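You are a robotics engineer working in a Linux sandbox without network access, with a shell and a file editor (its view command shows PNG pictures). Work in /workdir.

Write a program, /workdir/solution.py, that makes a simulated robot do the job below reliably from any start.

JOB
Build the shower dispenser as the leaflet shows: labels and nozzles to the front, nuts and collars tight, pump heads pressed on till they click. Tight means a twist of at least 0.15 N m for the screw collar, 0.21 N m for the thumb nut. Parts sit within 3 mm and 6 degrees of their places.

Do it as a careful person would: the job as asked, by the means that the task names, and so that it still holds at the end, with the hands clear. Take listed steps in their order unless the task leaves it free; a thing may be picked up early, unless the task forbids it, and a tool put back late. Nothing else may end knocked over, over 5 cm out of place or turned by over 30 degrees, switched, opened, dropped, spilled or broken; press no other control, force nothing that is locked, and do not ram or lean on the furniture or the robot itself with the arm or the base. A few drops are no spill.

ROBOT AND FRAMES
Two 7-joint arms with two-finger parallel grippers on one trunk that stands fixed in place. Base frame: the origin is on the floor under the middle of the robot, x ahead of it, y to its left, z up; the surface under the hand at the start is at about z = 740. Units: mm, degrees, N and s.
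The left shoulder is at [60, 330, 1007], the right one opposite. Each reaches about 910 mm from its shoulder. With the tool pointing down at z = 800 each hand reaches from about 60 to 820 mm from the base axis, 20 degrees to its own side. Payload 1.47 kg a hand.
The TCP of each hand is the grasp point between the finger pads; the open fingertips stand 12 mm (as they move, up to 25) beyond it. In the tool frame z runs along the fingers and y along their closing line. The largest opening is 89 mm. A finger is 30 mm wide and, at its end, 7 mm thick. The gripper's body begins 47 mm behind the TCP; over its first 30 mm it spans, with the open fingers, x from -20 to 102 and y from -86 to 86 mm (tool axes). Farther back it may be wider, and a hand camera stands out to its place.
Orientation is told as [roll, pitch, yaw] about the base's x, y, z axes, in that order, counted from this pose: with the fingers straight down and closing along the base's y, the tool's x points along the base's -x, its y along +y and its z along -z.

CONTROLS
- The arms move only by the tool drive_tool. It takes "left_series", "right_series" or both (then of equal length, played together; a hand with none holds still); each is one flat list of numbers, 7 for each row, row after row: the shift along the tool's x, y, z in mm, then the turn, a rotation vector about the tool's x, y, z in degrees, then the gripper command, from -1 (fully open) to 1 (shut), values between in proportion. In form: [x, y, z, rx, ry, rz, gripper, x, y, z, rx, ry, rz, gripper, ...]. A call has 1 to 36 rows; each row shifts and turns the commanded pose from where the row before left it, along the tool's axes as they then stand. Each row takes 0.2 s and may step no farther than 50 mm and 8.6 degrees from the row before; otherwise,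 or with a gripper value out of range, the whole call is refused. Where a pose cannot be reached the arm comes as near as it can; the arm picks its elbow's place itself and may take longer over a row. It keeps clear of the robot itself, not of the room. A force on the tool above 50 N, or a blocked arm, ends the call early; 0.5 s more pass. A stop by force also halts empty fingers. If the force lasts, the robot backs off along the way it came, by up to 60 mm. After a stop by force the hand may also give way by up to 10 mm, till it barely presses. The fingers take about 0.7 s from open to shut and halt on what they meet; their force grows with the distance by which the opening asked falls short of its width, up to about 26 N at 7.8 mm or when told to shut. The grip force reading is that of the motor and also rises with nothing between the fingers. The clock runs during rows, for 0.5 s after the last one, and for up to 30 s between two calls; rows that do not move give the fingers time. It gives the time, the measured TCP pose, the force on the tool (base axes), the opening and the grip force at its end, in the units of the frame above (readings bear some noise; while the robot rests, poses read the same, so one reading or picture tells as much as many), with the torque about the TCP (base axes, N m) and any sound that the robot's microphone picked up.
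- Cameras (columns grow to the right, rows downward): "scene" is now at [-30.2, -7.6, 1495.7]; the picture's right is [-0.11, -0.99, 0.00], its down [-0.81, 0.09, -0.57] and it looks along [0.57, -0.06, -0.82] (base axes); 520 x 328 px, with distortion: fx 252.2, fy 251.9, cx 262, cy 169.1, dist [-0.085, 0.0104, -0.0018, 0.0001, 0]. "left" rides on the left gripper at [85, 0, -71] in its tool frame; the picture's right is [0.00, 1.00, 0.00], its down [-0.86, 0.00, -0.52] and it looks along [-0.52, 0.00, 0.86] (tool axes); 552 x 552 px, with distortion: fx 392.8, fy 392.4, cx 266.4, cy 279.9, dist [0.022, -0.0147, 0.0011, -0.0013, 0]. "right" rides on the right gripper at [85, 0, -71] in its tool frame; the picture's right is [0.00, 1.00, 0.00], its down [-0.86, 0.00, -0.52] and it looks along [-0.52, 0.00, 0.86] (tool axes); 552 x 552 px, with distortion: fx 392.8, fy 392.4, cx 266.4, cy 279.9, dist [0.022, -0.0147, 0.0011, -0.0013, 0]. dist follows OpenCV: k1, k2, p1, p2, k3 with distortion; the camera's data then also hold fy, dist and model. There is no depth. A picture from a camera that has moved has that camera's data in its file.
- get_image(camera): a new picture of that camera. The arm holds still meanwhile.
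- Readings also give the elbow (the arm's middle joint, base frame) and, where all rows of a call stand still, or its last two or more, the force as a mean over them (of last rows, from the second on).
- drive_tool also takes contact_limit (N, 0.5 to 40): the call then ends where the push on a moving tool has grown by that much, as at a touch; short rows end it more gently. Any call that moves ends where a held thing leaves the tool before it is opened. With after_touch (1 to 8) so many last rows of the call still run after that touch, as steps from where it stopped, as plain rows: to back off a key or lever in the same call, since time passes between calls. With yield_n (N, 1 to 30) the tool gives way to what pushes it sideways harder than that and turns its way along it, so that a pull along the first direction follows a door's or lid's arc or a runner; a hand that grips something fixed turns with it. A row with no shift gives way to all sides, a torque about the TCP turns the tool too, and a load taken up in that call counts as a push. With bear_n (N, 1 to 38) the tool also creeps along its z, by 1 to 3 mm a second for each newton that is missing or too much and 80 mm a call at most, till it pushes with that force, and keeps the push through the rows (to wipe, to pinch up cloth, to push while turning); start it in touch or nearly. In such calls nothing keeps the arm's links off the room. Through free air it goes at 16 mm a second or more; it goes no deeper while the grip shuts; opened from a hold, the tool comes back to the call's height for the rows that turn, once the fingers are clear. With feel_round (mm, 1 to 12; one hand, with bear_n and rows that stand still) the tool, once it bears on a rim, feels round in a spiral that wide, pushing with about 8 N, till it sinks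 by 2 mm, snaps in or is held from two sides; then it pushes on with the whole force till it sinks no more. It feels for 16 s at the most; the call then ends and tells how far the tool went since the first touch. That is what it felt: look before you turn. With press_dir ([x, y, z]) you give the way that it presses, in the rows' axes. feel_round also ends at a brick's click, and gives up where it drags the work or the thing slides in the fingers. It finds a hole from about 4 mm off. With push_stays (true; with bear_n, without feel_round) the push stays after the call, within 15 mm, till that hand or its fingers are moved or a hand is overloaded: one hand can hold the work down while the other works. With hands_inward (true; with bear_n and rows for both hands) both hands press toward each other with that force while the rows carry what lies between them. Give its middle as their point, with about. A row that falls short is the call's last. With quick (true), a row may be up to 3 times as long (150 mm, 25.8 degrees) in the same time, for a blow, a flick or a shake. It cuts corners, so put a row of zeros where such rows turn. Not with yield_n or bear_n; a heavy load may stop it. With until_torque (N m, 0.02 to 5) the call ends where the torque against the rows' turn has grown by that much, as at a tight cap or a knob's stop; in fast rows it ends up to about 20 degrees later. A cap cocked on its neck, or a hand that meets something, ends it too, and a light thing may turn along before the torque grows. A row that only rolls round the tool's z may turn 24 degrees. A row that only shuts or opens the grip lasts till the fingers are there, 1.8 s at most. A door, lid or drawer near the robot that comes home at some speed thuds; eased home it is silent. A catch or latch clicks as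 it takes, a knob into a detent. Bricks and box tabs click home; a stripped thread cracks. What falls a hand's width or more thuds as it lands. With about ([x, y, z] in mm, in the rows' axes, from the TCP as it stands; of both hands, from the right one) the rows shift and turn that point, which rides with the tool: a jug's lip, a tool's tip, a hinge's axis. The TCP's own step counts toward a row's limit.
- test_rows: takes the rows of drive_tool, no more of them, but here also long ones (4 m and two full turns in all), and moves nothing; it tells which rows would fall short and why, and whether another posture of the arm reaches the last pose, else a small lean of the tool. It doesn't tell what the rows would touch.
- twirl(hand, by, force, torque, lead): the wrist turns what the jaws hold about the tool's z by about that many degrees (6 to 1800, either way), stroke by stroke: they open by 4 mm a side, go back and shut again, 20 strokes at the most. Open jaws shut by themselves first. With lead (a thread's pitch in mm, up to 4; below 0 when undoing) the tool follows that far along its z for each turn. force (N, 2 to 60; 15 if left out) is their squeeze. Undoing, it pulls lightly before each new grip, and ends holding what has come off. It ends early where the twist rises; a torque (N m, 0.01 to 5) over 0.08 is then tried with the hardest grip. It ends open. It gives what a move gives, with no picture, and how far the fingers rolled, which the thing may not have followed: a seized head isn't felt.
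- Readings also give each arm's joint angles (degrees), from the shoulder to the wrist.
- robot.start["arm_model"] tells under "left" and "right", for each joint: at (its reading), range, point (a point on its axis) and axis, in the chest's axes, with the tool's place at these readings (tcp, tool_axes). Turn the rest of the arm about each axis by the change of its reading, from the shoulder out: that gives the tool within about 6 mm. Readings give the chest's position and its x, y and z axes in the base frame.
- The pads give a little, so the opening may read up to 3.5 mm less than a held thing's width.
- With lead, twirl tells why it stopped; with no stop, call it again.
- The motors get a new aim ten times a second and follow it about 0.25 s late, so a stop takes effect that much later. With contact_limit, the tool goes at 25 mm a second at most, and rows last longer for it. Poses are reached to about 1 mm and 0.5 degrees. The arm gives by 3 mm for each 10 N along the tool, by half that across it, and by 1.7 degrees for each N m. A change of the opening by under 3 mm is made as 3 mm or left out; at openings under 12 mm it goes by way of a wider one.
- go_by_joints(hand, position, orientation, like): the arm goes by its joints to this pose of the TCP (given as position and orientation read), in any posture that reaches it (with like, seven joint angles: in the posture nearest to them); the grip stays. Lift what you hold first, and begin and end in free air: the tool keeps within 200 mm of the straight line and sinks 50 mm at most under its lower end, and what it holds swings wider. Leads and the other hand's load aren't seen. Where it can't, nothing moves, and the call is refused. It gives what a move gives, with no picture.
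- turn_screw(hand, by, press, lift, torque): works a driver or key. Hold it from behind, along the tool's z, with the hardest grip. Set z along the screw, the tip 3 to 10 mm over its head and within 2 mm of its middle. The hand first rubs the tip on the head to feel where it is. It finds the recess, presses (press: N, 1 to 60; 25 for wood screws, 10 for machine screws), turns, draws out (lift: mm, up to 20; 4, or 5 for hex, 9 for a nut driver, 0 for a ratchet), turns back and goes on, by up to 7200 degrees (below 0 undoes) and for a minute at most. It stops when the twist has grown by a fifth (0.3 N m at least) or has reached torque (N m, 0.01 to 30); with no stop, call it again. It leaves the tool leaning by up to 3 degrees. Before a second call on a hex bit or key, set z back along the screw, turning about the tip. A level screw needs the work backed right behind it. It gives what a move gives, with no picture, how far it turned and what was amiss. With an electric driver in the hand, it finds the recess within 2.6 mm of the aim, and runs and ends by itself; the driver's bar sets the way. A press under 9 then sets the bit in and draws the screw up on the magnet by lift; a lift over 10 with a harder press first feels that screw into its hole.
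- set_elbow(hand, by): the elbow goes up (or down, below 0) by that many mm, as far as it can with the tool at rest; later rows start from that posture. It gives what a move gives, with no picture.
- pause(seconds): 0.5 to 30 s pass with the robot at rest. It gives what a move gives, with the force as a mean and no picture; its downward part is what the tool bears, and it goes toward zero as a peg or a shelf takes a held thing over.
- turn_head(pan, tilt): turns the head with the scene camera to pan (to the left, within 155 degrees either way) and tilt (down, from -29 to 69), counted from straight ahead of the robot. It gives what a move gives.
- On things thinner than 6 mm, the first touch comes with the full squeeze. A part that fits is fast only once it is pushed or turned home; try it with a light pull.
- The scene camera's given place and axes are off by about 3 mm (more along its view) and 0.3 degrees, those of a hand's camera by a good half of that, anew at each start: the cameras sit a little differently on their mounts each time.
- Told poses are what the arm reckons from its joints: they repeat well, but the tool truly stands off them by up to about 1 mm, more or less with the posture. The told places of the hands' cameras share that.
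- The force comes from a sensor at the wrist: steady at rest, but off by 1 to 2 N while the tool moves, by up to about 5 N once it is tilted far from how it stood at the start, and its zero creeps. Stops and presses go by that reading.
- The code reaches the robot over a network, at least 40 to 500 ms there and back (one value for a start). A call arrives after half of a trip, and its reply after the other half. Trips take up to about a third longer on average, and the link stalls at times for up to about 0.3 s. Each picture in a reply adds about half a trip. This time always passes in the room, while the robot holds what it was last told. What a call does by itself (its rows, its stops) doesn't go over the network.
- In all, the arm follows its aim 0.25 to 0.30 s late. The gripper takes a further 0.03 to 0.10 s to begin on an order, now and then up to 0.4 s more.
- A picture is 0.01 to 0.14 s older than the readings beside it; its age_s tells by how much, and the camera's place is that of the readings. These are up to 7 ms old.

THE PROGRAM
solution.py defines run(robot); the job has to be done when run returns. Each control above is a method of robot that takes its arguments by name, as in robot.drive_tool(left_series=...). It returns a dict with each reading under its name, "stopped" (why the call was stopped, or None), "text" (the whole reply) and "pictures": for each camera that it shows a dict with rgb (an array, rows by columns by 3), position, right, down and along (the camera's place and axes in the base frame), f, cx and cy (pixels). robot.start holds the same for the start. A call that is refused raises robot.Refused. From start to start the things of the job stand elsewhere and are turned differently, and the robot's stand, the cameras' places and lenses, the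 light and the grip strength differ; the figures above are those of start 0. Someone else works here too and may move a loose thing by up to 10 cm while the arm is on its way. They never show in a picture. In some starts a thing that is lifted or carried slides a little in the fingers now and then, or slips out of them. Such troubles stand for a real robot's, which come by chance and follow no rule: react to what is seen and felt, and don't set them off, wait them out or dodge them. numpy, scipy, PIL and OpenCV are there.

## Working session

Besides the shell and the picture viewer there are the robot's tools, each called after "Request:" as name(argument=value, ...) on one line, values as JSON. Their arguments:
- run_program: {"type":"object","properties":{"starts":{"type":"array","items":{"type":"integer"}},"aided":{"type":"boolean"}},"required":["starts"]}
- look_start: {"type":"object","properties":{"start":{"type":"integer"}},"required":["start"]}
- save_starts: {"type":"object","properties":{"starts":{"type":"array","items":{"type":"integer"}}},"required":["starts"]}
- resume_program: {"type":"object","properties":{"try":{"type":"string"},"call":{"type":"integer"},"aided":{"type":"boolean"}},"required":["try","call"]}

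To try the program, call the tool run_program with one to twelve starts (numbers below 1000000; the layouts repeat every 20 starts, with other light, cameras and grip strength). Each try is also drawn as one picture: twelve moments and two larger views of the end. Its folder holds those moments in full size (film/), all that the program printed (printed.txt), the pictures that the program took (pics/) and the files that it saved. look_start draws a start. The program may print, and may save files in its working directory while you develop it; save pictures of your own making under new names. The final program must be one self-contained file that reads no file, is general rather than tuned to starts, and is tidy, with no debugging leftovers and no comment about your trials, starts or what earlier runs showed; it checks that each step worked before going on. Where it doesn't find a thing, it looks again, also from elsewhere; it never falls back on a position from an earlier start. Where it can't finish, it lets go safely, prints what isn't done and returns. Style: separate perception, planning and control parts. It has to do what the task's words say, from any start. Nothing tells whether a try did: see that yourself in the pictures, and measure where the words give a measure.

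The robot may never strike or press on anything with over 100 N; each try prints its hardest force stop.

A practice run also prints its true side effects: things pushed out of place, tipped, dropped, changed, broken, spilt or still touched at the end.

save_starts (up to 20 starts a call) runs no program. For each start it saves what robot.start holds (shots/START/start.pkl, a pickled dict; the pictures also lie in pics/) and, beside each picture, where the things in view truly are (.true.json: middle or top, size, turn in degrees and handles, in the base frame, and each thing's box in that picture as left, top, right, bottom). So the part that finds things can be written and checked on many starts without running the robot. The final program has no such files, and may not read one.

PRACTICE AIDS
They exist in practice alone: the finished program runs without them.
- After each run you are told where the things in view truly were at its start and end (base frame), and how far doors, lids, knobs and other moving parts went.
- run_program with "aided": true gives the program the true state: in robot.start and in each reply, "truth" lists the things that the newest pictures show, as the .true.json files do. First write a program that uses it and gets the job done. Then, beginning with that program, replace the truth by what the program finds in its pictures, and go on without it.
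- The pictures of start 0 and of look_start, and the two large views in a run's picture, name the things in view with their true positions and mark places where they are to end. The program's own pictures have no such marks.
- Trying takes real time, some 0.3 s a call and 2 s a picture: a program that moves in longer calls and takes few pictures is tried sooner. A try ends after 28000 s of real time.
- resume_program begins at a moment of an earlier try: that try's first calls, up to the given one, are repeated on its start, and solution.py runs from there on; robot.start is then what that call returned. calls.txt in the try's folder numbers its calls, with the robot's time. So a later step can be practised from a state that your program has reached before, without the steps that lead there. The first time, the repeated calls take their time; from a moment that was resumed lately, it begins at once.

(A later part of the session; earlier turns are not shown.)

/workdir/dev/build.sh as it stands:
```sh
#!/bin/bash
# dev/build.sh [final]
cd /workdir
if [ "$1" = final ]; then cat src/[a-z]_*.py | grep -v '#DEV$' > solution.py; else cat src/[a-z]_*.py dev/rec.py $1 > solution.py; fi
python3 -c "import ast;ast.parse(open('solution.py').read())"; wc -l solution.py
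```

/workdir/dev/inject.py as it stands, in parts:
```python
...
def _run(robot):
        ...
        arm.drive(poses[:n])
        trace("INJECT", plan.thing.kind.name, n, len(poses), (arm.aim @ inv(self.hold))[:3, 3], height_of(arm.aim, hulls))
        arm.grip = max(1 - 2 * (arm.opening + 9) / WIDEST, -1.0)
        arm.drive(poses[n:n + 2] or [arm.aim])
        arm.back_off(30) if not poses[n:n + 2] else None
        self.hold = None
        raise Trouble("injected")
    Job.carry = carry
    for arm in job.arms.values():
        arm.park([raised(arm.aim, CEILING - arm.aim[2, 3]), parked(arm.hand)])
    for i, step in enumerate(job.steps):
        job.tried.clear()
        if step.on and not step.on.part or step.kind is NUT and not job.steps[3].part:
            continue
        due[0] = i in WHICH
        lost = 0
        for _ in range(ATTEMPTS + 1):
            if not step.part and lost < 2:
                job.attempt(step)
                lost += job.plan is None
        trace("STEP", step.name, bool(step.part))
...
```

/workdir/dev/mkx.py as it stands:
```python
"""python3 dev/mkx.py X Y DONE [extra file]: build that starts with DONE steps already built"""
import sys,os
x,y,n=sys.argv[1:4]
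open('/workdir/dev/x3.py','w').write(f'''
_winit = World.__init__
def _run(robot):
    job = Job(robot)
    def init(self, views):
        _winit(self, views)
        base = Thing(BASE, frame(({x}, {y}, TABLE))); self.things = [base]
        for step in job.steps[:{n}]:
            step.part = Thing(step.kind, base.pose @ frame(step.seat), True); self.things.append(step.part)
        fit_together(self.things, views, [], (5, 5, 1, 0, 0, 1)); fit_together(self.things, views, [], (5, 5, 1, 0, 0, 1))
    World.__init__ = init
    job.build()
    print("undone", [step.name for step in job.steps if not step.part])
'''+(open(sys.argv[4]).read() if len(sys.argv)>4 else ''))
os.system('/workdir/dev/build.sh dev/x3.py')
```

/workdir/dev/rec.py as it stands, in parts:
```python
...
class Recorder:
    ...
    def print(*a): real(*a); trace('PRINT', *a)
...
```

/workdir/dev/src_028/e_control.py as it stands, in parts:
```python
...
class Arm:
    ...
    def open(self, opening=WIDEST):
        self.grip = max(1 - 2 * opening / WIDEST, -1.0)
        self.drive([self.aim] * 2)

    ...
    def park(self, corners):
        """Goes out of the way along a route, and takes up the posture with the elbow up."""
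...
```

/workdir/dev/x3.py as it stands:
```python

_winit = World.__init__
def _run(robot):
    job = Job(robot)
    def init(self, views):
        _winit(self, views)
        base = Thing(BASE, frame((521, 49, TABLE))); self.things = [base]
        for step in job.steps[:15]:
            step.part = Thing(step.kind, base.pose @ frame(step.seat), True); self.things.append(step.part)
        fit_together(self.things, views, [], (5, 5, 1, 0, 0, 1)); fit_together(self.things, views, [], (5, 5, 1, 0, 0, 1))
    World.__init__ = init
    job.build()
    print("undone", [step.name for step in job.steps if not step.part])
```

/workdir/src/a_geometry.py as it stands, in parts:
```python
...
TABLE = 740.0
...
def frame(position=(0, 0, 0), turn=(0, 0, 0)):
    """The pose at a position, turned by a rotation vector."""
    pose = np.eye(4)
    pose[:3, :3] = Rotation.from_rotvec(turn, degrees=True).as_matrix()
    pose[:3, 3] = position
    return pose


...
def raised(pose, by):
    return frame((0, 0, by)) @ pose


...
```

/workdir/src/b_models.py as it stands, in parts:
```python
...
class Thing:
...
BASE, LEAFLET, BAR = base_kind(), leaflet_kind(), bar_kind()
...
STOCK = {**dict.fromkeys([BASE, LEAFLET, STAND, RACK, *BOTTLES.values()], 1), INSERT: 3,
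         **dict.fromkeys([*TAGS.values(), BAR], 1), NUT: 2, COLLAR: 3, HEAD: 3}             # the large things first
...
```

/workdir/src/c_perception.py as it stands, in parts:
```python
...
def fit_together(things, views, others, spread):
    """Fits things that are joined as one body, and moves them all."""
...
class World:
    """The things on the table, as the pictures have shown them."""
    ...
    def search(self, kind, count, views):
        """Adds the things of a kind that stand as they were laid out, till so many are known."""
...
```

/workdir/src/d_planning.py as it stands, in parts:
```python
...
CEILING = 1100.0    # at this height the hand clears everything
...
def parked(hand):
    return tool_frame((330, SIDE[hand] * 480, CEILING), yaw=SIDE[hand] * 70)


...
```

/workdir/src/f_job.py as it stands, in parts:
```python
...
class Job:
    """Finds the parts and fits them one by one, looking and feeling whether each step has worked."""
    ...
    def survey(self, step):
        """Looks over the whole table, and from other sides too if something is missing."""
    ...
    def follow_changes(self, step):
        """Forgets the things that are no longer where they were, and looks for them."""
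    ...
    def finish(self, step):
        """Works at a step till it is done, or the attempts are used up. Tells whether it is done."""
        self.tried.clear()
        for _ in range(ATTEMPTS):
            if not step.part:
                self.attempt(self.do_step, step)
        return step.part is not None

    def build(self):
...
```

```bash
cd /workdir; cat dev/rec.py; cat dev/h.py; (OMP_NUM_THREADS=1 timeout 550 python3 dev/t3.py 2>&1 | tail -25)
```

```text
# ---- development recorder (never part of the final file)
import pickle as _pickle, time as _time
DEBUG = []
_trace = []; _count = [0]
def trace(*a):
    f = lambda v: np.array2string(np.round(v, 1) + 0.0, separator=',', suppress_small=True).replace(' ', '') if isinstance(v, np.ndarray) else '%.1f' % v if isinstance(v, float) else str(v)
    if _trace: _trace[0].write(f'{_count[0]} ' + ' '.join(map(f, a)) + '\n'); _trace[0].flush()
    elif VERBOSE: __builtins__.print(*map(f, a)) if hasattr(__builtins__, 'print') else __builtins__['print'](*map(f, a))
VERBOSE = False
def dump(what, world, **items):
    def plain(v):
        if isinstance(v, Thing): return (v.kind.name, v.pose)
        if isinstance(v, View): return v.call
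        return [plain(x) for x in v] if isinstance(v, list) else v
    if _trace:
        with open('dumps.pkl', 'ab') as f: _pickle.dump(dict(what=what, call=_count[0], things=plain(world.things), table=world.table, **{k: plain(v) for k, v in items.items()}), f)
def change(a, b, axes=None):
    R = np.eye(3) if axes is None else axes[:3, :3]
    return np.r_[(b - a)[:3, 3] @ R, turn_of(b @ inv(a)) @ R]
class Recorder:
    def __init__(s, robot):
        s.robot = robot; s.Refused = robot.Refused; s.start = robot.start; s.file = open('log.pkl', 'wb')
        _trace.append(open('trace.txt', 'w'))
        s.put('start', {}, robot.start)
    def put(s, name, kw, r):
        if isinstance(r, dict):
            r = dict(r)
            if r.get('pictures'): r['pictures'] = {k: dict(p, rgb=np.asarray(p['rgb'])) for k, p in r['pictures'].items()}
            if r.get('heard') and 'snap' not in str(r['heard']): trace('HEARD', r['heard'])
        _pickle.dump((name, kw, r), s.file); s.file.flush()
    def __getattr__(s, name):
        def call(**kw):
            _count[0] += 1
            try: r = getattr(s.robot, name)(**kw)
            except s.Refused as e:
                s.put(name, kw, 'REFUSED ' + str(e)); trace('REFUSED', name, e); raise
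            for p in (r.get('pictures') or {}).values(): p['call'] = _count[0]
            s.put(name, kw, r); return r
        return call
_run = run
def run(robot):
    global print
    real = print
    def print(*a): real(*a); trace('PRINT', *a)
    _run(Recorder(robot))
import sys,glob,pickle,time,os; sys.path.insert(0,'/workdir/dev')
from lg import load,pics,tile,bgr
exec(''.join(open(f).read() for f in sorted(glob.glob('/workdir/src/[a-z]_*.py'))+['/workdir/dev/rec.py']))
np.set_printoptions(suppress=True,precision=2,linewidth=170)
def tool_of(r,h): return tool_frame(r[h+'_position'],*r[h+'_orientation'])
def hand_view(pic,tool,mount,w):
    v=View(pic,tool@mount).without(tool,finger_hulls(round(w))); v.tool=tool; v.w=w; return v
_S=None
def survey(s):
    global _S
    _S=_S or pickle.load(open('/workdir/dev/set.pkl','rb')); d=_S[s]
    M={h:camera_mount([p['pic'] for p in d['pics'] if p['hand']==h][:6]) for h in SIDE}
    V=[View(p['pic']) if p['hand']=='scene' else hand_view(p['pic'],tool_of(p['r'],p['hand']),M[p['hand']],p['r'][p['hand']+'_gripper_width']) for p in d['pics']]
    for v,p in zip(V,d['pics']): v.camera=p['hand']
    for c in ('scene','left','right'):
        W=[v for v in V if v.camera==c]; tab=table_colour(W)
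        for v in W: v.classify(tab)
    return V,truth_things(d['truth'])
def truth_things(tr):
    out=[]; C={'shampoo':'orange','conditioner':'green','body':'blue'}
    for t in tr:
        n=t['name']; c=C.get(n.split()[0]); x,y,z=t['centre']; yaw=t['yaw']+90
        k=BOTTLES[c] if 'bottle' in n else TAGS[c] if n.endswith(' tag') else {'locking bar':BAR,'thumb nut':NUT,'screw collar':COLLAR,'pump head':HEAD,'pump insert':INSERT}.get(n)
        if k is None: continue
        T=frame((x,y,t['foot_top_z'][0]),(0,0,yaw))
        if k is HEAD: T=T@frame((10.5,0,0))
        if k is BAR: T[2,3]=t['centre'][2]-2.2
        th=Thing(k,T); th.t=t; out.append(th)
    return out
def oldviews(run):
    return [hand_view(l['pic'],l['tool'],l['mount'],l['w']) for l in pickle.load(open(sorted(glob.glob(f'/workdir/runs/{run}*'))[0]+'/views.pkl','rb'))]
def draw(view,things,others=(),scale=3,box=None,gain=1.4,mask=False,centre=None,flip=True):
    im=(255*(view.smooth[...,::-1]/64/255.)**(1/gain)).astype(np.uint8)
    if mask: im=np.where(view.open[...,None]>0,im,(im//2+np.array([90,0,0],np.uint8)))
    im=cv2.resize(im,None,fx=scale,fy=scale,interpolation=cv2.INTER_CUBIC)
    for t in things:
        E=visible_edges(t,view,[o for o in list(others)+list(things) if o is not t])
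        for p in (view.project(apply(t.pose,E[:,:3]))+0.5)*scale-0.5: cv2.circle(im,(int(p[0]*16),int(p[1]*16)),14,(0,0,255),-1,cv2.LINE_AA,4)
    if box:
        c=(view.project(things[0].centre if centre is None else centre)+.5)*scale; im=cv2.getRectSubPix(im,(box,box),(float(c[0]),float(c[1])))
    return im[::-1,::-1].copy() if flip else im
def show(ims,cols,n=None,labels=None): cv2.imwrite('/workdir/v/a.png',tile(ims,cols,n or ims[0].shape[1],labels))
def pz(T): return np.r_[T[:3,3],turn_of(T)]
def calib(make,p0,cases,steps,spread,rounds=4,reach=3,sig=0.6,verbose=True):
    """cases: list of [pose, views, others]"""
    p=np.array(p0,float); steps=np.array(steps,float)
    def cost(k):
        tot=0;n=0
        for pose,views,others in cases:
            for v in views:
                E=visible_edges(Thing(k,pose),v,others)
                if not len(E): continue
                E=moved_edges(pose,E); px,ac,st=find_edges(v,E,reach); m=((v.project(E[:,:3])-px)*ac).sum(1)
                tot+=(np.minimum(st/5,1)*(np.exp(-.5*(m/sig)**2)+.3*np.exp(-.5*(m/(4*sig))**2))).sum(); n+=len(m)
        return tot/n
    for r in range(rounds):
        k=make(*p)
        for c in cases: c[0]=fit_thing(Thing(k,c[0]),c[1],c[2],spread,(max(reach,3),2,2)).pose
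        best=cost(k)
        for i in np.flatnonzero(steps):
            for sgn in (1,-1):
                moved=False
                for _ in range(8):
                    q=p.copy(); q[i]+=sgn*steps[i]; c=cost(make(*q))
                    if c<=best: break
                    p,best,moved=q,c,True
                if moved: break
        if verbose: print(r,round(best,3),p)
        if r%2: steps/=2
    return p

PAL={'table':(140,180,200),'pale':(255,255,255),'dark':(0,0,0),'wood':(30,70,130),'brass':(0,230,230),'orange':(0,120,255),'green':(0,200,0),'blue':(255,60,0)}
def toneimg(t): return np.clip(sum(t[k][...,None]/255.*np.array(c) for k,c in PAL.items()),0,255).astype(np.uint8)

def runviews(run,classify=True):
    L=load(run); M={h:camera_mount([p['pic'] for p in pics(L) if p['hand']==h][:6]) for h in SIDE}; V=[]
    for p in pics(L):
        v=View(p['pic']) if p['hand']=='scene' else hand_view(p['pic'],tool_of(p['r'],p['hand']),M[p['hand']],p['r'][p['hand']+'_gripper_width'])
        v.camera=p['hand']; v.call=p['i']; v.truth=p['truth']; V.append(v)
    if classify:
        for c in {v.camera for v in V}:
            W=[v for v in V if v.camera==c]; tab=table_colour(W[:6])
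            for v in W: v.classify(tab)
    return V

KINDS={k.name:k for k in [BASE,LEAFLET,BAR,NUT,INSERT,COLLAR,HEAD,STAND,RACK,BAR_REST,*BOTTLES.values(),*TAGS.values()]}
def found_world(s):
    th,table=pickle.load(open('/workdir/dev/found.pkl','rb'))[s]; W=World.__new__(World); W.table=table; W.things=[Thing(KINDS[n],p,True) for n,p in th]; return W

def topview(things,centre,half=150,n=470,tools=()):
    im=np.full((n,n,3),225,np.uint8); k=n/2/half
    def P(p): return np.int32(np.c_[n/2-(p[:,1]-centre[1])*k,n/2-(p[:,0]-centre[0])*k])
    S=sorted([(apply(t.pose,s.corners),s.tone) for t in things for s in t.kind.solids],key=lambda a:a[0][:,2].max())
    for c,tone in S:
        h=cv2.convexHull(P(c)); cv2.fillConvexPoly(im,h,PAL.get(tone,(150,150,150)) if tone!='dark' else (70,70,70)); cv2.polylines(im,[h],True,(0,0,0),1)
    for T,hulls in tools:
        for h in hulls: cv2.polylines(im,[cv2.convexHull(P(apply(T,h.corners)))],True,(0,0,255),1)
    return im

def state_world():
    th,table=pickle.load(open('/workdir/dev/state.pkl','rb')); W=World.__new__(World); W.table=table; W.things=[Thing(KINDS[n],p,True) for n,p in th]; return W

def callviews(run,calls,classify=True):
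    """views of the given get_image calls only (low memory)"""
    f=open(rundir(run)+'/log.pkl','rb'); first={'left':[],'right':[]}; want={}; i=-1; last=None
    while i<max(calls):
        try: n,kw,r=pickle.load(f)
        except EOFError: break
        i+=1
        if n=='get_image' and kw['camera'] in first:
            h=kw['camera']; item=(r['pictures'][h],tool_of(last,h),last[h+'_gripper_width'])
            if len(first[h])<6: first[h].append(item)
            if i in calls: want[i]=(h,item)
        elif isinstance(r,dict) and 'left_position' in r: last=r
    M={h:camera_mount([p[0] for p in first[h]]) for h in SIDE if first[h]}
    C={h:table_colour([hand_view(p[0],p[1],M[h],p[2]) for p in first[h]]) for h in M}
    out={}
    for i,(h,p) in want.items():
        v=hand_view(p[0],p[1],M[h],p[2]); v.camera=h; v.call=i; v.mount=M[h]
        if classify: v.classify(C[h])
        out[i]=v
    return out
def crop(v,centre,box=300,scale=3): return draw(v,[],scale=scale,box=box,centre=np.array(centre,float))

def rundir(run):
    return '/workdir/runs/'+run if os.path.isdir('/workdir/runs/'+run) else sorted(glob.glob(f'/workdir/runs/{run}*'))[0]
def dumps(run):
    f=open(rundir(run)+'/dumps.pkl','rb'); out=[]
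    while True:
        try: out.append(pickle.load(f))
        except EOFError: return out
def thing_of(t): return Thing(KINDS[t[0]],t[1],True)
def case(run,call,what):
    d=[d for d in dumps(run) if d['call']==call and d['what']==what][-1]
    W=World.__new__(World); W.table=d['table']; W.things=[thing_of(t) for t in d['things']]
    V=callviews(run,d['far']+d.get('views',[])); d=dict(d,W=W,far=[V[i] for i in d['far']],views=[V[i] for i in d.get('views',[])],special=[thing_of(t) for t in d['special']])
    if 'rough' in d: d['rough']=thing_of(d['rough'])
    else: d['kind']=KINDS[d['kind']]
    return d
def tonecrop(v,p,box=260,scale=2):
    c=(v.project(np.array(p,float))+.5)*scale; im=cv2.resize(toneimg(v.tones),None,fx=scale,fy=scale); return cv2.getRectSubPix(im,(box,box),(float(c[0]),float(c[1])))[::-1,::-1]
def nearest_views(V,p,n):
    V=sorted([v for v in V if v.shows(np.array([p],float))[0]],key=lambda v:norm(v.eye-p))[:n]
    return V+[V[-1]]*(n-len(V))

def settled(kind,pose):
    """the rest that a thing let go at this pose falls into"""
    up=pose[2,:3]; best=max((r.pose@a for r in kind.rests if not r.above for a in kind.alike),key=lambda p:p[2,:3]@up)
    d=pose[:3,:3]@best[2,:3]; ax=np.cross(d,UP); ang=np.degrees(np.arctan2(norm(ax),d[2])); c=apply(pose,kind.centre)
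    P=frame(c,unit(ax)*ang)@frame(-c)@pose
    return raised(P,TABLE-apply(P,kind.corners)[:,2].min())
{'base': 0, 'leaflet': 0, 'locking bar': 6, 'thumb nut': 405, 'pump insert': 117, 'screw collar': 255, 'pump head': 1352, 'stand of the inserts': 0, 'rack of the tags': 0, 'rest of the bar': 0, 'orange bottle': 132, 'green bottle': 132, 'blue bottle': 132, 'orange tag': 124, 'green tag': 124, 'blue tag': 124}
 0 l2 l2 l3/15 r2 r0 r3 r0 r0 r0 r0 r0 r0 r0 r0 r3 l11/-32 l11/-32 l6/-32 25s
 1 [R p head 10] l2 l4/15 l6/-15 r2 l0 r0 r2/-15 r0 r0 r0 r0 r4 r0 r3 r5 l11/-32 l11/-32 l5/-32 40s
 2 l2 l2 l4 r2 l0 r0 r0 r0 r0 r0 r0 r1 r0 r0 r4 l11/-32 l11/-32 l6/-32 21s
 3 [R p head 10] l2 l2 l2 l2 l0 r0 r0 r0 r0 l0 r0 r1 r0 r0 r2 l11/-32 l11/-32 l6/-32 24s
 4 l2 l2 l2 l3 l0 l0 r2 r0 r0 l0 l0 r0 r0 l0 r0 l12/-32 l11/-32 l6/-32 16s
 5 [R p head 17] l2 l2 l2 l2 l0 r0 r2/-15 r1 r0 l0 r0 r1 l0 r0 l1 l11/-32 l11/-32 l5/-32 28s
 6 [R p head 8] l2 l2 l2 l2 l2 l5/-15 r4/-15 r2/-15 r1 l0 l0 r0 l0 l0 r1 l11/-32 l11/-32 l6/-32 32s
 7 [R p head 14] l2 l2 l2 l2 l0 l0 r1 r0 r0 r0 r0 r1 l0 r0 r4 l11/-32 l11/-32 l6/-32 29s
 8 [R p head 8] [R p head 16] l2 l2 l2 l2 l0 l1 r2 r0 r0 r0 r0 r0 r0 r0 r1 l11/-32 l11/-32 l6/-32 40s
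 9 l2 l2 l2 l2 r0 l0 r0 r0 r0 r0 r0 r3 l0 r0 l5/-15 l11/-32 l11/-32 l6/-32 30s
10 l2 l2 l2 l2 r0 l2 r0 r0 r0 l0 l0 r0 r0 r1 r3 l11/-32 l11/-32 l6/-32 19s
11 l5 l2 l2 l2 l0 r1 r0 r0 r0 l0 l0 r0 r0 r0 r4/15 l11/-32 l11/-32 l6/-32 20s
12 [R p head 4] r2 l2 l2 l2 r0 r1 r0 r0 r0 l0 r0 r4 r0 r1 r3 l11/-32 l11/-32 l6/-32 37s
13 l2 r2 l3 r2 l0 r0 r0 r0 r0 l0 r0 r3 l0 r0 r5/15 l11/-32 l11/-32 l6/-32 24s
14 [R p head 3] l2 l5/-15 l10/30 r2 r2/-15 l7/-30 r2/-15 r2/-15 r6/-30 l3 r1 r0 l3 r1 r1 l11/-32 l11/-32 l5/-32 58s
15 l2 r2 l2 r2 r0 l2/-15 r0 r0 r0 r0 l0 r0 r0 r2 r7/-15 l11/-32 l11/-32 l6/-32 27s
16 [R p head 6] l2 l4/-15 r4/15 r2 r0 r2 r1 r0 r2/-15 r0 r0 r0 r0 r0 r3 l11/-32 l11/-32 l6/-32 23s
17 [R p head 16] l4/-15 [R bottle 2] l2 l4/15 l2 l0 r0 r2/-15 r2/-15 r0 l0 r0 r0 l1 r0 r4 l11/-32 l11/-32 l5/-32 30s
18 l2 l2 l2 l2 l0 r0 r2/-15 r1 r0 l0 r0 r0 l0 r1 r2 l11/-32 l11/-32 l6/-32 13s
19 l2 l2 l2 r2 r0 r2 r0 r0 r0 l0 l0 r1 r0 r2 r7/-15 r11/-32 l11/-32 l6/-32 22s
```

```bash
cd /workdir; sed -n 325,345p runs/030_start6/calls.txt | cut -c1-150; awk '$1>=280 && $1<=345' runs/030_start6/trace.txt | cut -c1-160 | head -30; python3 dev/mkx.py 622 50 3
```

```text
325 507.4 s drive_tool
326 508.4 s pause
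327 508.5 s get_image
328 509.8 s test_rows
329 511.6 s drive_tool
330 514.5 s drive_tool
331 515.6 s pause
332 516.8 s drive_tool
333 521.8 s drive_tool
334 523.5 s drive_tool
335 524.3 s go_by_joints
336 526.4 s drive_tool
337 527.5 s pause
338 528.5 s pause
339 528.6 s get_image
340 530.7 s drive_tool
341 531.7 s pause
342 532.8 s pause
343 532.9 s get_image
344 535.1 s drive_tool
345 536.2 s pause
280 width 45.8 [0.,0.1,0.4,-0.1,-0.1,-0.2]
282 gripped 0.71 [-0.5,0.3,-0.4] [0.3,0.,0.,0.,0.,-0.5]
283 route [[695, 161, 963], [688, 143, 983], [681, 125, 993], [644, 36, 993], [622, -18, 993], [622, -18, 886]]
292 held 0.83 0.87 137 [0.,-0.2,-0.2,0.,0.,0.4] [0.,0.,-0.4] [0.1,0.1,-0.3]
292 built 0.67 263 [-0.2,0.1,0.9,0.,0.,0.]
295 held 0.84 0.85 132 [0.,-0.1,0.2,0.,0.,0.2] [0.,0.,0.1] [0.1,0.,-0.1]
295 built 0.66 515 [-0.3,-0.4,-0.7,0.,0.,0.2]
296 touch h=-0.4 [0.2,0.5] [0.1,-0.1,-1.6] 
300 confirm 0.83 153 [0.4,0.7,-0.4,0.,0.,-0.2]
304 PLAN locking bar left 2.0 [431.7,115.8,754.3] 0.0 tilt 0.0
309 sight 0.84 0.84 225 [0.7,0.7,-0.6,0.,0.,0.3]
315 sight 0.83 0.84 225 [0.1,0.4,-0.5,0.,0.,0.]
322 sight 0.83 0.82 180 [0.,0.3,-0.4,0.,0.,0.]
325 width 39.9 [0.4,-0.3,-0.2,-0.1,0.1,0.]
327 gripped 0.84 [0.,0.4,-0.1] [0.3,0.1,0.,0.,0.,-0.1]
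328 route [[432, 116, 796], [443, 110, 796], [454, 103, 806], [486, 84, 806], [497, 78, 816], [518, 65, 856], [535, 62, 896], [553, 60, 916], [622, 49, 916], [6
330 PRINT Trouble: the left arm stopped in row 12 (left hand): the held thing left the tool; the commanded pose is now the measured one.
2191 solution.py
```

Request:
resume_program(try="030_start6", call=335, aided=false)

```text
start 6: the program ran to its end; ended at 3350 s after 1644 calls; force stops 0; side effects: none; picture: runs/031_start6/film.png
truly, at the start (base frame, mm): shampoo refill bottle middle [725.0, 302.0, 801.0], turned -34.0 degrees; pump insert middle [499.0, -317.0, 815.0], turned -115.0 degrees; shampoo tag middle [429.0, 355.0, 765.0], turned -66.0 degrees; conditioner refill bottle middle [543.0, 403.0, 801.0], turned 53.0 degrees; pump insert middle [548.0, -340.0, 815.0], turned -115.0 degrees; conditioner tag middle [385.0, 456.0, 765.0], turned -66.0 degrees; body wash refill bottle middle [696.0, 161.0, 801.0], turned -23.0 degrees; pump insert middle [598.0, -364.0, 815.0], turned -115.0 degrees; body wash tag middle [407.0, 405.0, 765.0], turned -66.0 degrees; locking bar middle [433.0, 116.0, 754.0], turned -98.0 degrees; screw collar middle [384.0, -146.0, 748.0], turned -70.0 degrees; pump head middle [637.0, -131.0, 749.0], turned -40.0 degrees; screw collar middle [507.0, -201.0, 748.0], turned -86.0 degrees; pump head middle [579.0, -204.0, 749.0], turned 154.0 degrees; screw collar middle [392.0, -250.0, 748.0], turned -129.0 degrees; pump head middle [466.0, -81.0, 749.0], turned -172.0 degrees
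truly, at the end (base frame, mm): shampoo refill bottle middle [622.0, 118.0, 807.0], turned -91.0 degrees; pump insert middle [499.0, -317.0, 815.0], turned -115.0 degrees; shampoo tag middle [429.0, 355.0, 765.0], turned -66.0 degrees; conditioner refill bottle middle [622.0, 51.0, 807.0], turned -90.0 degrees; pump insert middle [548.0, -340.0, 815.0], turned -115.0 degrees; conditioner tag middle [385.0, 456.0, 765.0], turned -66.0 degrees; body wash refill bottle middle [622.0, -18.0, 807.0], turned -90.0 degrees; pump insert middle [598.0, -364.0, 815.0], turned -115.0 degrees; body wash tag middle [407.0, 405.0, 765.0], turned -66.0 degrees; locking bar middle [528.0, 68.0, 742.0], turned -91.0 degrees; screw collar middle [384.0, -146.0, 748.0], turned -70.0 degrees; pump head middle [540.0, -144.0, 749.0], turned -33.0 degrees; screw collar middle [507.0, -201.0, 748.0], turned -86.0 degrees; pump head middle [579.0, -204.0, 749.0], turned 154.0 degrees; screw collar middle [392.0, -250.0, 748.0], turned -129.0 degrees; pump head middle [466.0, -81.0, 749.0], turned -172.0 degrees
Trouble: the base is not to be seen.
Trouble: the base is not to be seen.
Trouble: the base is not to be seen.
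Trouble: the base is not to be seen.
Trouble: the base is not to be seen.
Trouble: the base is not to be seen.
Trouble: the base is not to be seen.
Trouble: the base is not to be seen.
Trouble: the base is not to be seen.
Trouble: the base is not to be seen.
Trouble: the base is not to be seen.
Trouble: the base is not to be seen.
Trouble: the base is not to be seen.
undone ['locking bar', 'left thumb nut', 'right thumb nut', 'insert of the orange bottle', 'insert of the green bottle', 'insert of the blue bottle', 'collar of the orange bottle', 'collar of the green bottle', 'collar of the blue bottle', 'head of the orange bottle', 'head of the green bottle', 'head of the blue bottle', 'orange tag', 'green tag', 'blue tag']
```

```bash
cd /workdir; cat > dev/mkx.py <<'EOF'
"""python3 dev/mkx.py X Y DONE [extra file]: build that starts with DONE steps already built"""
import sys,os
x,y,n=sys.argv[1:4]
open('/workdir/dev/x3.py','w').write(f'''
ATTEMPTS = 7
def _run(robot):
    job = Job(robot)
    def take_stock(self, views, scene):
        base = Thing(BASE, frame(({x}, {y}, TABLE))); self.things = [base]
        for step in job.steps[:{n}]:
            step.part = Thing(step.kind, base.pose @ frame(step.seat), True); self.things.append(step.part)
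        fit_together(self.things, views, [], (5, 5, 1, 0, 0, 1)); fit_together(self.things, views, [], (5, 5, 1, 0, 0, 1))
        for kind, count in STOCK.items():
            if kind is not BAR and kind is not BASE: self.search(kind, count, views + [scene] * (kind is LEAFLET))
        job.views[:] = views
        job.follow_changes(job.steps[{n}])
    World.take_stock = take_stock
    if LAST: job.steps = job.steps[:LAST]
    job.build()
    print("undone", [step.name for step in job.steps if not step.part])
LAST = {os.environ.get("LAST", 0)}
'''+(open(sys.argv[4]).read() if len(sys.argv)>4 else ''))
os.system('/workdir/dev/build.sh dev/x3.py')
EOF
LAST=4 python3 dev/mkx.py 622 50 3; rm -rf runs/031_start6/pics runs/031_start6/log.pkl; df -h /workdir | tail -1
```

```text
2196 solution.py
/dev/vda        252G   15G   67G  18% /
```

Request:
resume_program(try="030_start6", call=335, aided=false)

```text
start 6: the program crashed; ended at 673 s after 85 calls; force stops 0; side effects: none; picture: runs/032_start6/film.png
truly, at the start (base frame, mm): shampoo refill bottle middle [725.0, 302.0, 801.0], turned -34.0 degrees; pump insert middle [499.0, -317.0, 815.0], turned -115.0 degrees; shampoo tag middle [429.0, 355.0, 765.0], turned -66.0 degrees; conditioner refill bottle middle [543.0, 403.0, 801.0], turned 53.0 degrees; pump insert middle [548.0, -340.0, 815.0], turned -115.0 degrees; conditioner tag middle [385.0, 456.0, 765.0], turned -66.0 degrees; body wash refill bottle middle [696.0, 161.0, 801.0], turned -23.0 degrees; pump insert middle [598.0, -364.0, 815.0], turned -115.0 degrees; body wash tag middle [407.0, 405.0, 765.0], turned -66.0 degrees; locking bar middle [433.0, 116.0, 754.0], turned -98.0 degrees; screw collar middle [384.0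, -146.0, 748.0], turned -70.0 degrees; pump head middle [637.0, -131.0, 749.0], turned -40.0 degrees; screw collar middle [507.0, -201.0, 748.0], turned -86.0 degrees; pump head middle [579.0, -204.0, 749.0], turned 154.0 degrees; screw collar middle [392.0, -250.0, 748.0], turned -129.0 degrees; pump head middle [466.0, -81.0, 749.0], turned -172.0 degrees
truly, at the end (base frame, mm): shampoo refill bottle middle [622.0, 118.0, 807.0], turned -91.0 degrees; pump insert middle [499.0, -317.0, 815.0], turned -115.0 degrees; shampoo tag middle [429.0, 355.0, 765.0], turned -66.0 degrees; conditioner refill bottle middle [622.0, 51.0, 807.0], turned -90.0 degrees; pump insert middle [548.0, -340.0, 815.0], turned -115.0 degrees; conditioner tag middle [385.0, 456.0, 765.0], turned -66.0 degrees; body wash refill bottle middle [622.0, -18.0, 807.0], turned -90.0 degrees; pump insert middle [598.0, -364.0, 815.0], turned -115.0 degrees; body wash tag middle [407.0, 405.0, 765.0], turned -66.0 degrees; locking bar middle [528.0, 68.0, 742.0], turned -91.0 degrees; screw collar middle [384.0, -146.0, 748.0], turned -70.0 degrees; pump head middle [540.0, -144.0, 749.0], turned -33.0 degrees; screw collar middle [507.0, -201.0, 748.0], turned -86.0 degrees; pump head middle [579.0, -204.0, 749.0], turned 154.0 degrees; screw collar middle [392.0, -250.0, 748.0], turned -129.0 degrees; pump head middle [466.0, -81.0, 749.0], turned -172.0 degrees
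Traceback (most recent call last):
  File "solution.py", line 2178, in run
    _run(Recorder(robot))
    ~~~~^^^^^^^^^^^^^^^^^
  File "solution.py", line 2194, in _run
    job.build()
    ~~~~~~~~~^^
  File "solution.py", line 2121, in build
    if all(self.finish(step) for step in self.steps):
       ~~~^^^^^^^^^^^^^^^^^^^^^^^^^^^^^^^^^^^^^^^^^^
  File "solution.py", line 2121, in <genexpr>
    if all(self.finish(step) for step in self.steps):
           ~~~~~~~~~~~^^^^^^
  File "solution.py", line 2115, in finish
    self.attempt(self.do_step, step)
    ~~~~~~~~~~~~^^^^^^^^^^^^^^^^^^^^
  File "solution.py", line 2101, in attempt
    action(step)
    ~~~~~~^^^^^^
  File "solution.py", line 2044, in do_step
    self.make_room(step)
    ~~~~~~~~~~~~~~^^^^^^
  File "solution.py", line 2026, in make_room
    its_step = [other for other in self.steps if other.kind is kind][-1]
               ~~~~~~~~~~~~~~~~~~~~~~~~~~~~~~~~~~~~~~~~~~~~~~~~~~~~~^^^^
IndexError: list index out of range
```

```bash
cd /workdir; python3 - <<'EOF'
s=open('dev/mkx.py').read()
s=s.replace('''    if LAST: job.steps = job.steps[:LAST]
    job.build()
''','''    for arm in job.arms.values():
        arm.park([raised(arm.aim, CEILING - arm.aim[2, 3]), parked(arm.hand)])
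    job.survey(job.steps[{n}])
    all(job.finish(step) for step in job.steps[:LAST or 99])
''')
open('dev/mkx.py','w').write(s)
EOF
LAST=4 python3 dev/mkx.py 622 50 3
```

```text
2198 solution.py
```

Request:
resume_program(try="030_start6", call=335, aided=false)

```text
start 6: the program ran to its end; ended at 831 s after 170 calls; force stops 0; side effects: none; picture: runs/033_start6/film.png
truly, at the start (base frame, mm): shampoo refill bottle middle [725.0, 302.0, 801.0], turned -34.0 degrees; pump insert middle [499.0, -317.0, 815.0], turned -115.0 degrees; shampoo tag middle [429.0, 355.0, 765.0], turned -66.0 degrees; conditioner refill bottle middle [543.0, 403.0, 801.0], turned 53.0 degrees; pump insert middle [548.0, -340.0, 815.0], turned -115.0 degrees; conditioner tag middle [385.0, 456.0, 765.0], turned -66.0 degrees; body wash refill bottle middle [696.0, 161.0, 801.0], turned -23.0 degrees; pump insert middle [598.0, -364.0, 815.0], turned -115.0 degrees; body wash tag middle [407.0, 405.0, 765.0], turned -66.0 degrees; locking bar middle [433.0, 116.0, 754.0], turned -98.0 degrees; screw collar middle [384.0, -146.0, 748.0], turned -70.0 degrees; pump head middle [637.0, -131.0, 749.0], turned -40.0 degrees; screw collar middle [507.0, -201.0, 748.0], turned -86.0 degrees; pump head middle [579.0, -204.0, 749.0], turned 154.0 degrees; screw collar middle [392.0, -250.0, 748.0], turned -129.0 degrees; pump head middle [466.0, -81.0, 749.0], turned -172.0 degrees
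truly, at the end (base frame, mm): shampoo refill bottle middle [622.0, 118.0, 807.0], turned -91.0 degrees; pump insert middle [499.0, -317.0, 815.0], turned -115.0 degrees; shampoo tag middle [429.0, 355.0, 765.0], turned -66.0 degrees; conditioner refill bottle middle [622.0, 51.0, 807.0], turned -90.0 degrees; pump insert middle [548.0, -340.0, 815.0], turned -115.0 degrees; conditioner tag middle [385.0, 456.0, 765.0], turned -66.0 degrees; body wash refill bottle middle [622.0, -18.0, 807.0], turned -90.0 degrees; pump insert middle [598.0, -364.0, 815.0], turned -115.0 degrees; body wash tag middle [407.0, 405.0, 765.0], turned -66.0 degrees; locking bar middle [622.0, 49.0, 849.0], turned 90.0 degrees; screw collar middle [384.0, -146.0, 748.0], turned -70.0 degrees; pump head middle [540.0, -144.0, 749.0], turned -33.0 degrees; screw collar middle [507.0, -201.0, 748.0], turned -86.0 degrees; pump head middle [579.0, -204.0, 749.0], turned 154.0 degrees; screw collar middle [392.0, -250.0, 748.0], turned -129.0 degrees; pump head middle [466.0, -81.0, 749.0], turned -172.0 degrees
undone ['left thumb nut', 'right thumb nut', 'insert of the orange bottle', 'insert of the green bottle', 'insert of the blue bottle', 'collar of the orange bottle', 'collar of the green bottle', 'collar of the blue bottle', 'head of the orange bottle', 'head of the green bottle', 'head of the blue bottle', 'orange tag', 'green tag', 'blue tag']
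```

```bash
cd /workdir; cut -c1-200 runs/033_start6/trace.txt | head -40; python3 dev/mkx.py 572 -50 15; awk '$1>=985 && $1<=1000' runs/030_start40/trace.txt | cut -c1-160; sed -n 985,1000p runs/030_start40/calls.txt
```

```text
61 seek locking bar 50.2 [527.5,67.5,742.5] 0.0
85 identify locking bar [(60, 0, 742), (60, 0, 742), (60, 0, 742), (60, 0, 742)] [(61, 0, 742), (61, 0, 742), (61, 0, 742)]
85 survey 22 []
86 SHOVE locking bar left [528.1,67.9,742.5] [528.1,67.9,766.6] [0.,0.,-1.] [-39.,22.5,0.]
119 identify locking bar [(65, 0, 742), (65, 0, 742), (65, 0, 742), (65, 0, 742)] [(65, 0, 742), (65, 0, 742), (65, 0, 742)]
120 PLAN locking bar left 5.3 [490.7,89.3,742.5] 0.0 tilt 0.0
125 sight 0.76 0.76 225 [-0.2,0.,-0.6,0.,0.,0.1]
131 sight 0.76 0.76 225 [0.,-0.4,-0.5,0.,0.,0.]
138 sight 0.78 0.80 186 [0.,-0.3,-0.5,0.,0.,0.]
140 width 39.9 [-0.4,-0.2,-0.1,-0.2,0.1,-0.3]
142 gripped 0.84 [-0.1,-0.3,-0.3] [0.1,-0.1,0.,0.,0.,0.]
143 route [[491, 90, 799], [485, 88, 809], [470, 81, 809], [465, 79, 919], [620, 49, 919], [620, 49, 918]]
152 held 0.81 0.81 165 [-0.1,0.,0.2,0.,0.,-0.1] [-0.1,0.,0.2] [0.,-0.1,0.1]
152 built 0.99 84 [0.9,0.6,-1.2,0.,0.,0.]
158 held 0.78 0.77 165 [0.,0.1,0.,0.,0.,0.] [0.,0.,0.] [0.,0.,0.]
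158 built 0.74 234 [0.1,-0.1,-0.3,0.,0.,0.]
163 touch h=0.4 [0.1,0.] [0.3,0.6,0.6] 
167 confirm 0.94 180 [-0.1,-0.7,0.3,0.,0.,-0.6]
170 PRINT undone ['left thumb nut', 'right thumb nut', 'insert of the orange bottle', 'insert of the green bottle', 'insert of the blue bottle', 'collar of the orange bottle', 'collar of the green bot
2198 solution.py
986 gripped 0.97 [-0.2,-0.1,-0.1] [0.2,0.,0.,0.,0.,-0.1]
987 route [[395, 245, 850], [364, 188, 850], [494, 40, 850], [504, 29, 860], [514, 18, 860], [514, 18, 838]]
989 PRINT Trouble: the left arm stopped in row 20 (left hand): the held thing left the tool; the commanded pose is now the measured one.
985 2138.4 s pause
986 2138.6 s get_image
987 2140.2 s test_rows
988 2142.1 s drive_tool
989 2146.6 s drive_tool
990 2147.8 s pause
991 2149.2 s drive_tool
992 2153.9 s drive_tool
993 2155.6 s drive_tool
994 2159.5 s go_by_joints
995 2161.6 s drive_tool
996 2162.8 s pause
997 2164.0 s pause
998 2164.2 s get_image
999 2166.5 s drive_tool
1000 2167.7 s pause
```

Request:
resume_program(try="030_start40", call=994, aided=false)

```text
start 40: the program ran to its end; ended at 2546 s after 237 calls; force stops 0; side effects: none; picture: runs/034_start40/film.png
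truly, at the start (base frame, mm): shampoo refill bottle middle [564.0, 248.0, 801.0], turned 118.0 degrees; pump insert middle [480.0, -484.0, 815.0], turned -68.0 degrees; shampoo tag middle [385.0, 242.0, 765.0], turned -70.0 degrees; conditioner refill bottle middle [544.0, 386.0, 801.0], turned -34.0 degrees; pump insert middle [531.0, -463.0, 815.0], turned -68.0 degrees; conditioner tag middle [348.0, 345.0, 765.0], turned -70.0 degrees; body wash refill bottle middle [616.0, 149.0, 801.0], turned -172.0 degrees; body wash tag middle [367.0, 294.0, 765.0], turned -70.0 degrees; locking bar middle [369.0, -5.0, 754.0], turned -102.0 degrees; screw collar middle [456.0, -171.0, 748.0], turned -98.0 degrees; pump head middle [541.0, -263.0, 749.0], turned -34.0 degrees; screw collar middle [346.0, -274.0, 748.0], turned -59.0 degrees; pump head middle [496.0, -355.0, 749.0], turned 66.0 degrees; screw collar middle [420.0, -341.0, 748.0], turned 122.0 degrees; pump head middle [349.0, -195.0, 749.0], turned -23.0 degrees; thumb nut middle [490.0, 55.0, 747.0], turned -18.0 degrees
truly, at the end (base frame, mm): shampoo refill bottle middle [572.0, 18.0, 807.0], turned -89.0 degrees; shampoo tag middle [524.0, 17.0, 766.0], turned -90.0 degrees; conditioner refill bottle middle [572.0, -50.0, 807.0], turned -89.0 degrees; conditioner tag middle [524.0, -50.0, 766.0], turned 90.0 degrees; body wash refill bottle middle [572.0, -118.0, 807.0], turned -88.0 degrees; body wash tag middle [525.0, -119.0, 766.0], turned 90.0 degrees; locking bar middle [571.0, -51.0, 849.0], turned -90.0 degrees; screw collar middle [572.0, 18.0, 865.0], turned -112.0 degrees; pump head middle [561.0, 18.0, 903.0], turned -90.0 degrees; screw collar middle [572.0, -50.0, 865.0], turned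 -62.0 degrees; pump head middle [562.0, -118.0, 904.0], turned -91.0 degrees; screw collar middle [572.0, -118.0, 865.0], turned 134.0 degrees; pump head middle [560.0, -50.0, 903.0], turned -90.0 degrees; thumb nut middle [572.0, -172.0, 859.0], turned -60.0 degrees; thumb nut middle [572.0, 72.0, 859.0], turned -108.0 degrees; pump block middle [531.0, -463.0, 792.0], turned 22.0 degrees
undone []
```

```bash
cd /workdir; cut -c1-170 runs/034_start40/trace.txt | grep -v -E "sight|built|held|label" | head -60
```

```text
61 still blue tag 19.0
61 seek orange tag 63.4 [417.5,136.8,760.] 0.0
85 identify orange tag [(67, 0, 759), (67, 0, 759), (67, 0, 759), (67, 0, 759)] [(67, 0, 759), (67, 0, 759), (67, 0, 759)]
85 survey 22 []
86 PLAN orange tag left 4.5 [417.8,137.2,760.] 0.0 tilt -32.0
106 width 42.1 [-0.5,0.1,0.,-0.3,-0.2,0.1]
108 gripped 0.94 [0.,-0.5,-0.1] [0.4,-0.1,0.,0.,0.,0.]
109 route [[417, 147, 822], [286, 82, 822], [450, 36, 822], [466, 31, 832], [482, 27, 832], [499, 22, 862], [515, 17, 862], [515, 17, 835]]
130 touch h=0.7 [-0.3,-0.3] [1.,1.1,0.9] 
134 confirm 0.97 107 [-0.8,-0.6,0.6,0.,0.,-0.3]
138 PLAN green tag left 11.4 [347.7,345.,765.] 0.0 tilt -32.0
161 width 42.1 [-0.3,0.6,0.8,-0.2,-0.2,0.4]
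163 gripped 0.96 [-0.1,0.,-0.5] [-0.6,0.,0.,0.,0.,0.]
164 route [[358, 349, 850], [280, 240, 850], [489, -20, 850], [501, -35, 860], [513, -50, 860], [513, -50, 838]]
181 touch h=0.4 [-0.5,0.] [0.8,1.5,1.4] 
185 confirm 0.97 107 [-0.6,0.,0.6,0.,0.,0.]
189 PLAN blue tag left 5.6 [366.,293.2,765.] 0.0 tilt -32.0
209 width 42.1 [0.6,0.3,-0.3,0.,0.,0.2]
211 gripped 0.96 [0.2,0.1,-0.5] [-0.9,0.,0.,0.,0.,0.]
212 route [[371, 296, 827], [229, 188, 827], [487, -89, 827], [501, -104, 867], [514, -118, 867], [514, -118, 835]]
230 touch h=0.7 [-0.9,-0.3] [1.,0.9,1.7] 
234 confirm 0.86 109 [0.6,-0.4,1.3,0.,0.,0.1]
237 PRINT undone []
```

```bash
cd /workdir; dev/build.sh
```

```text
2178 solution.py
```

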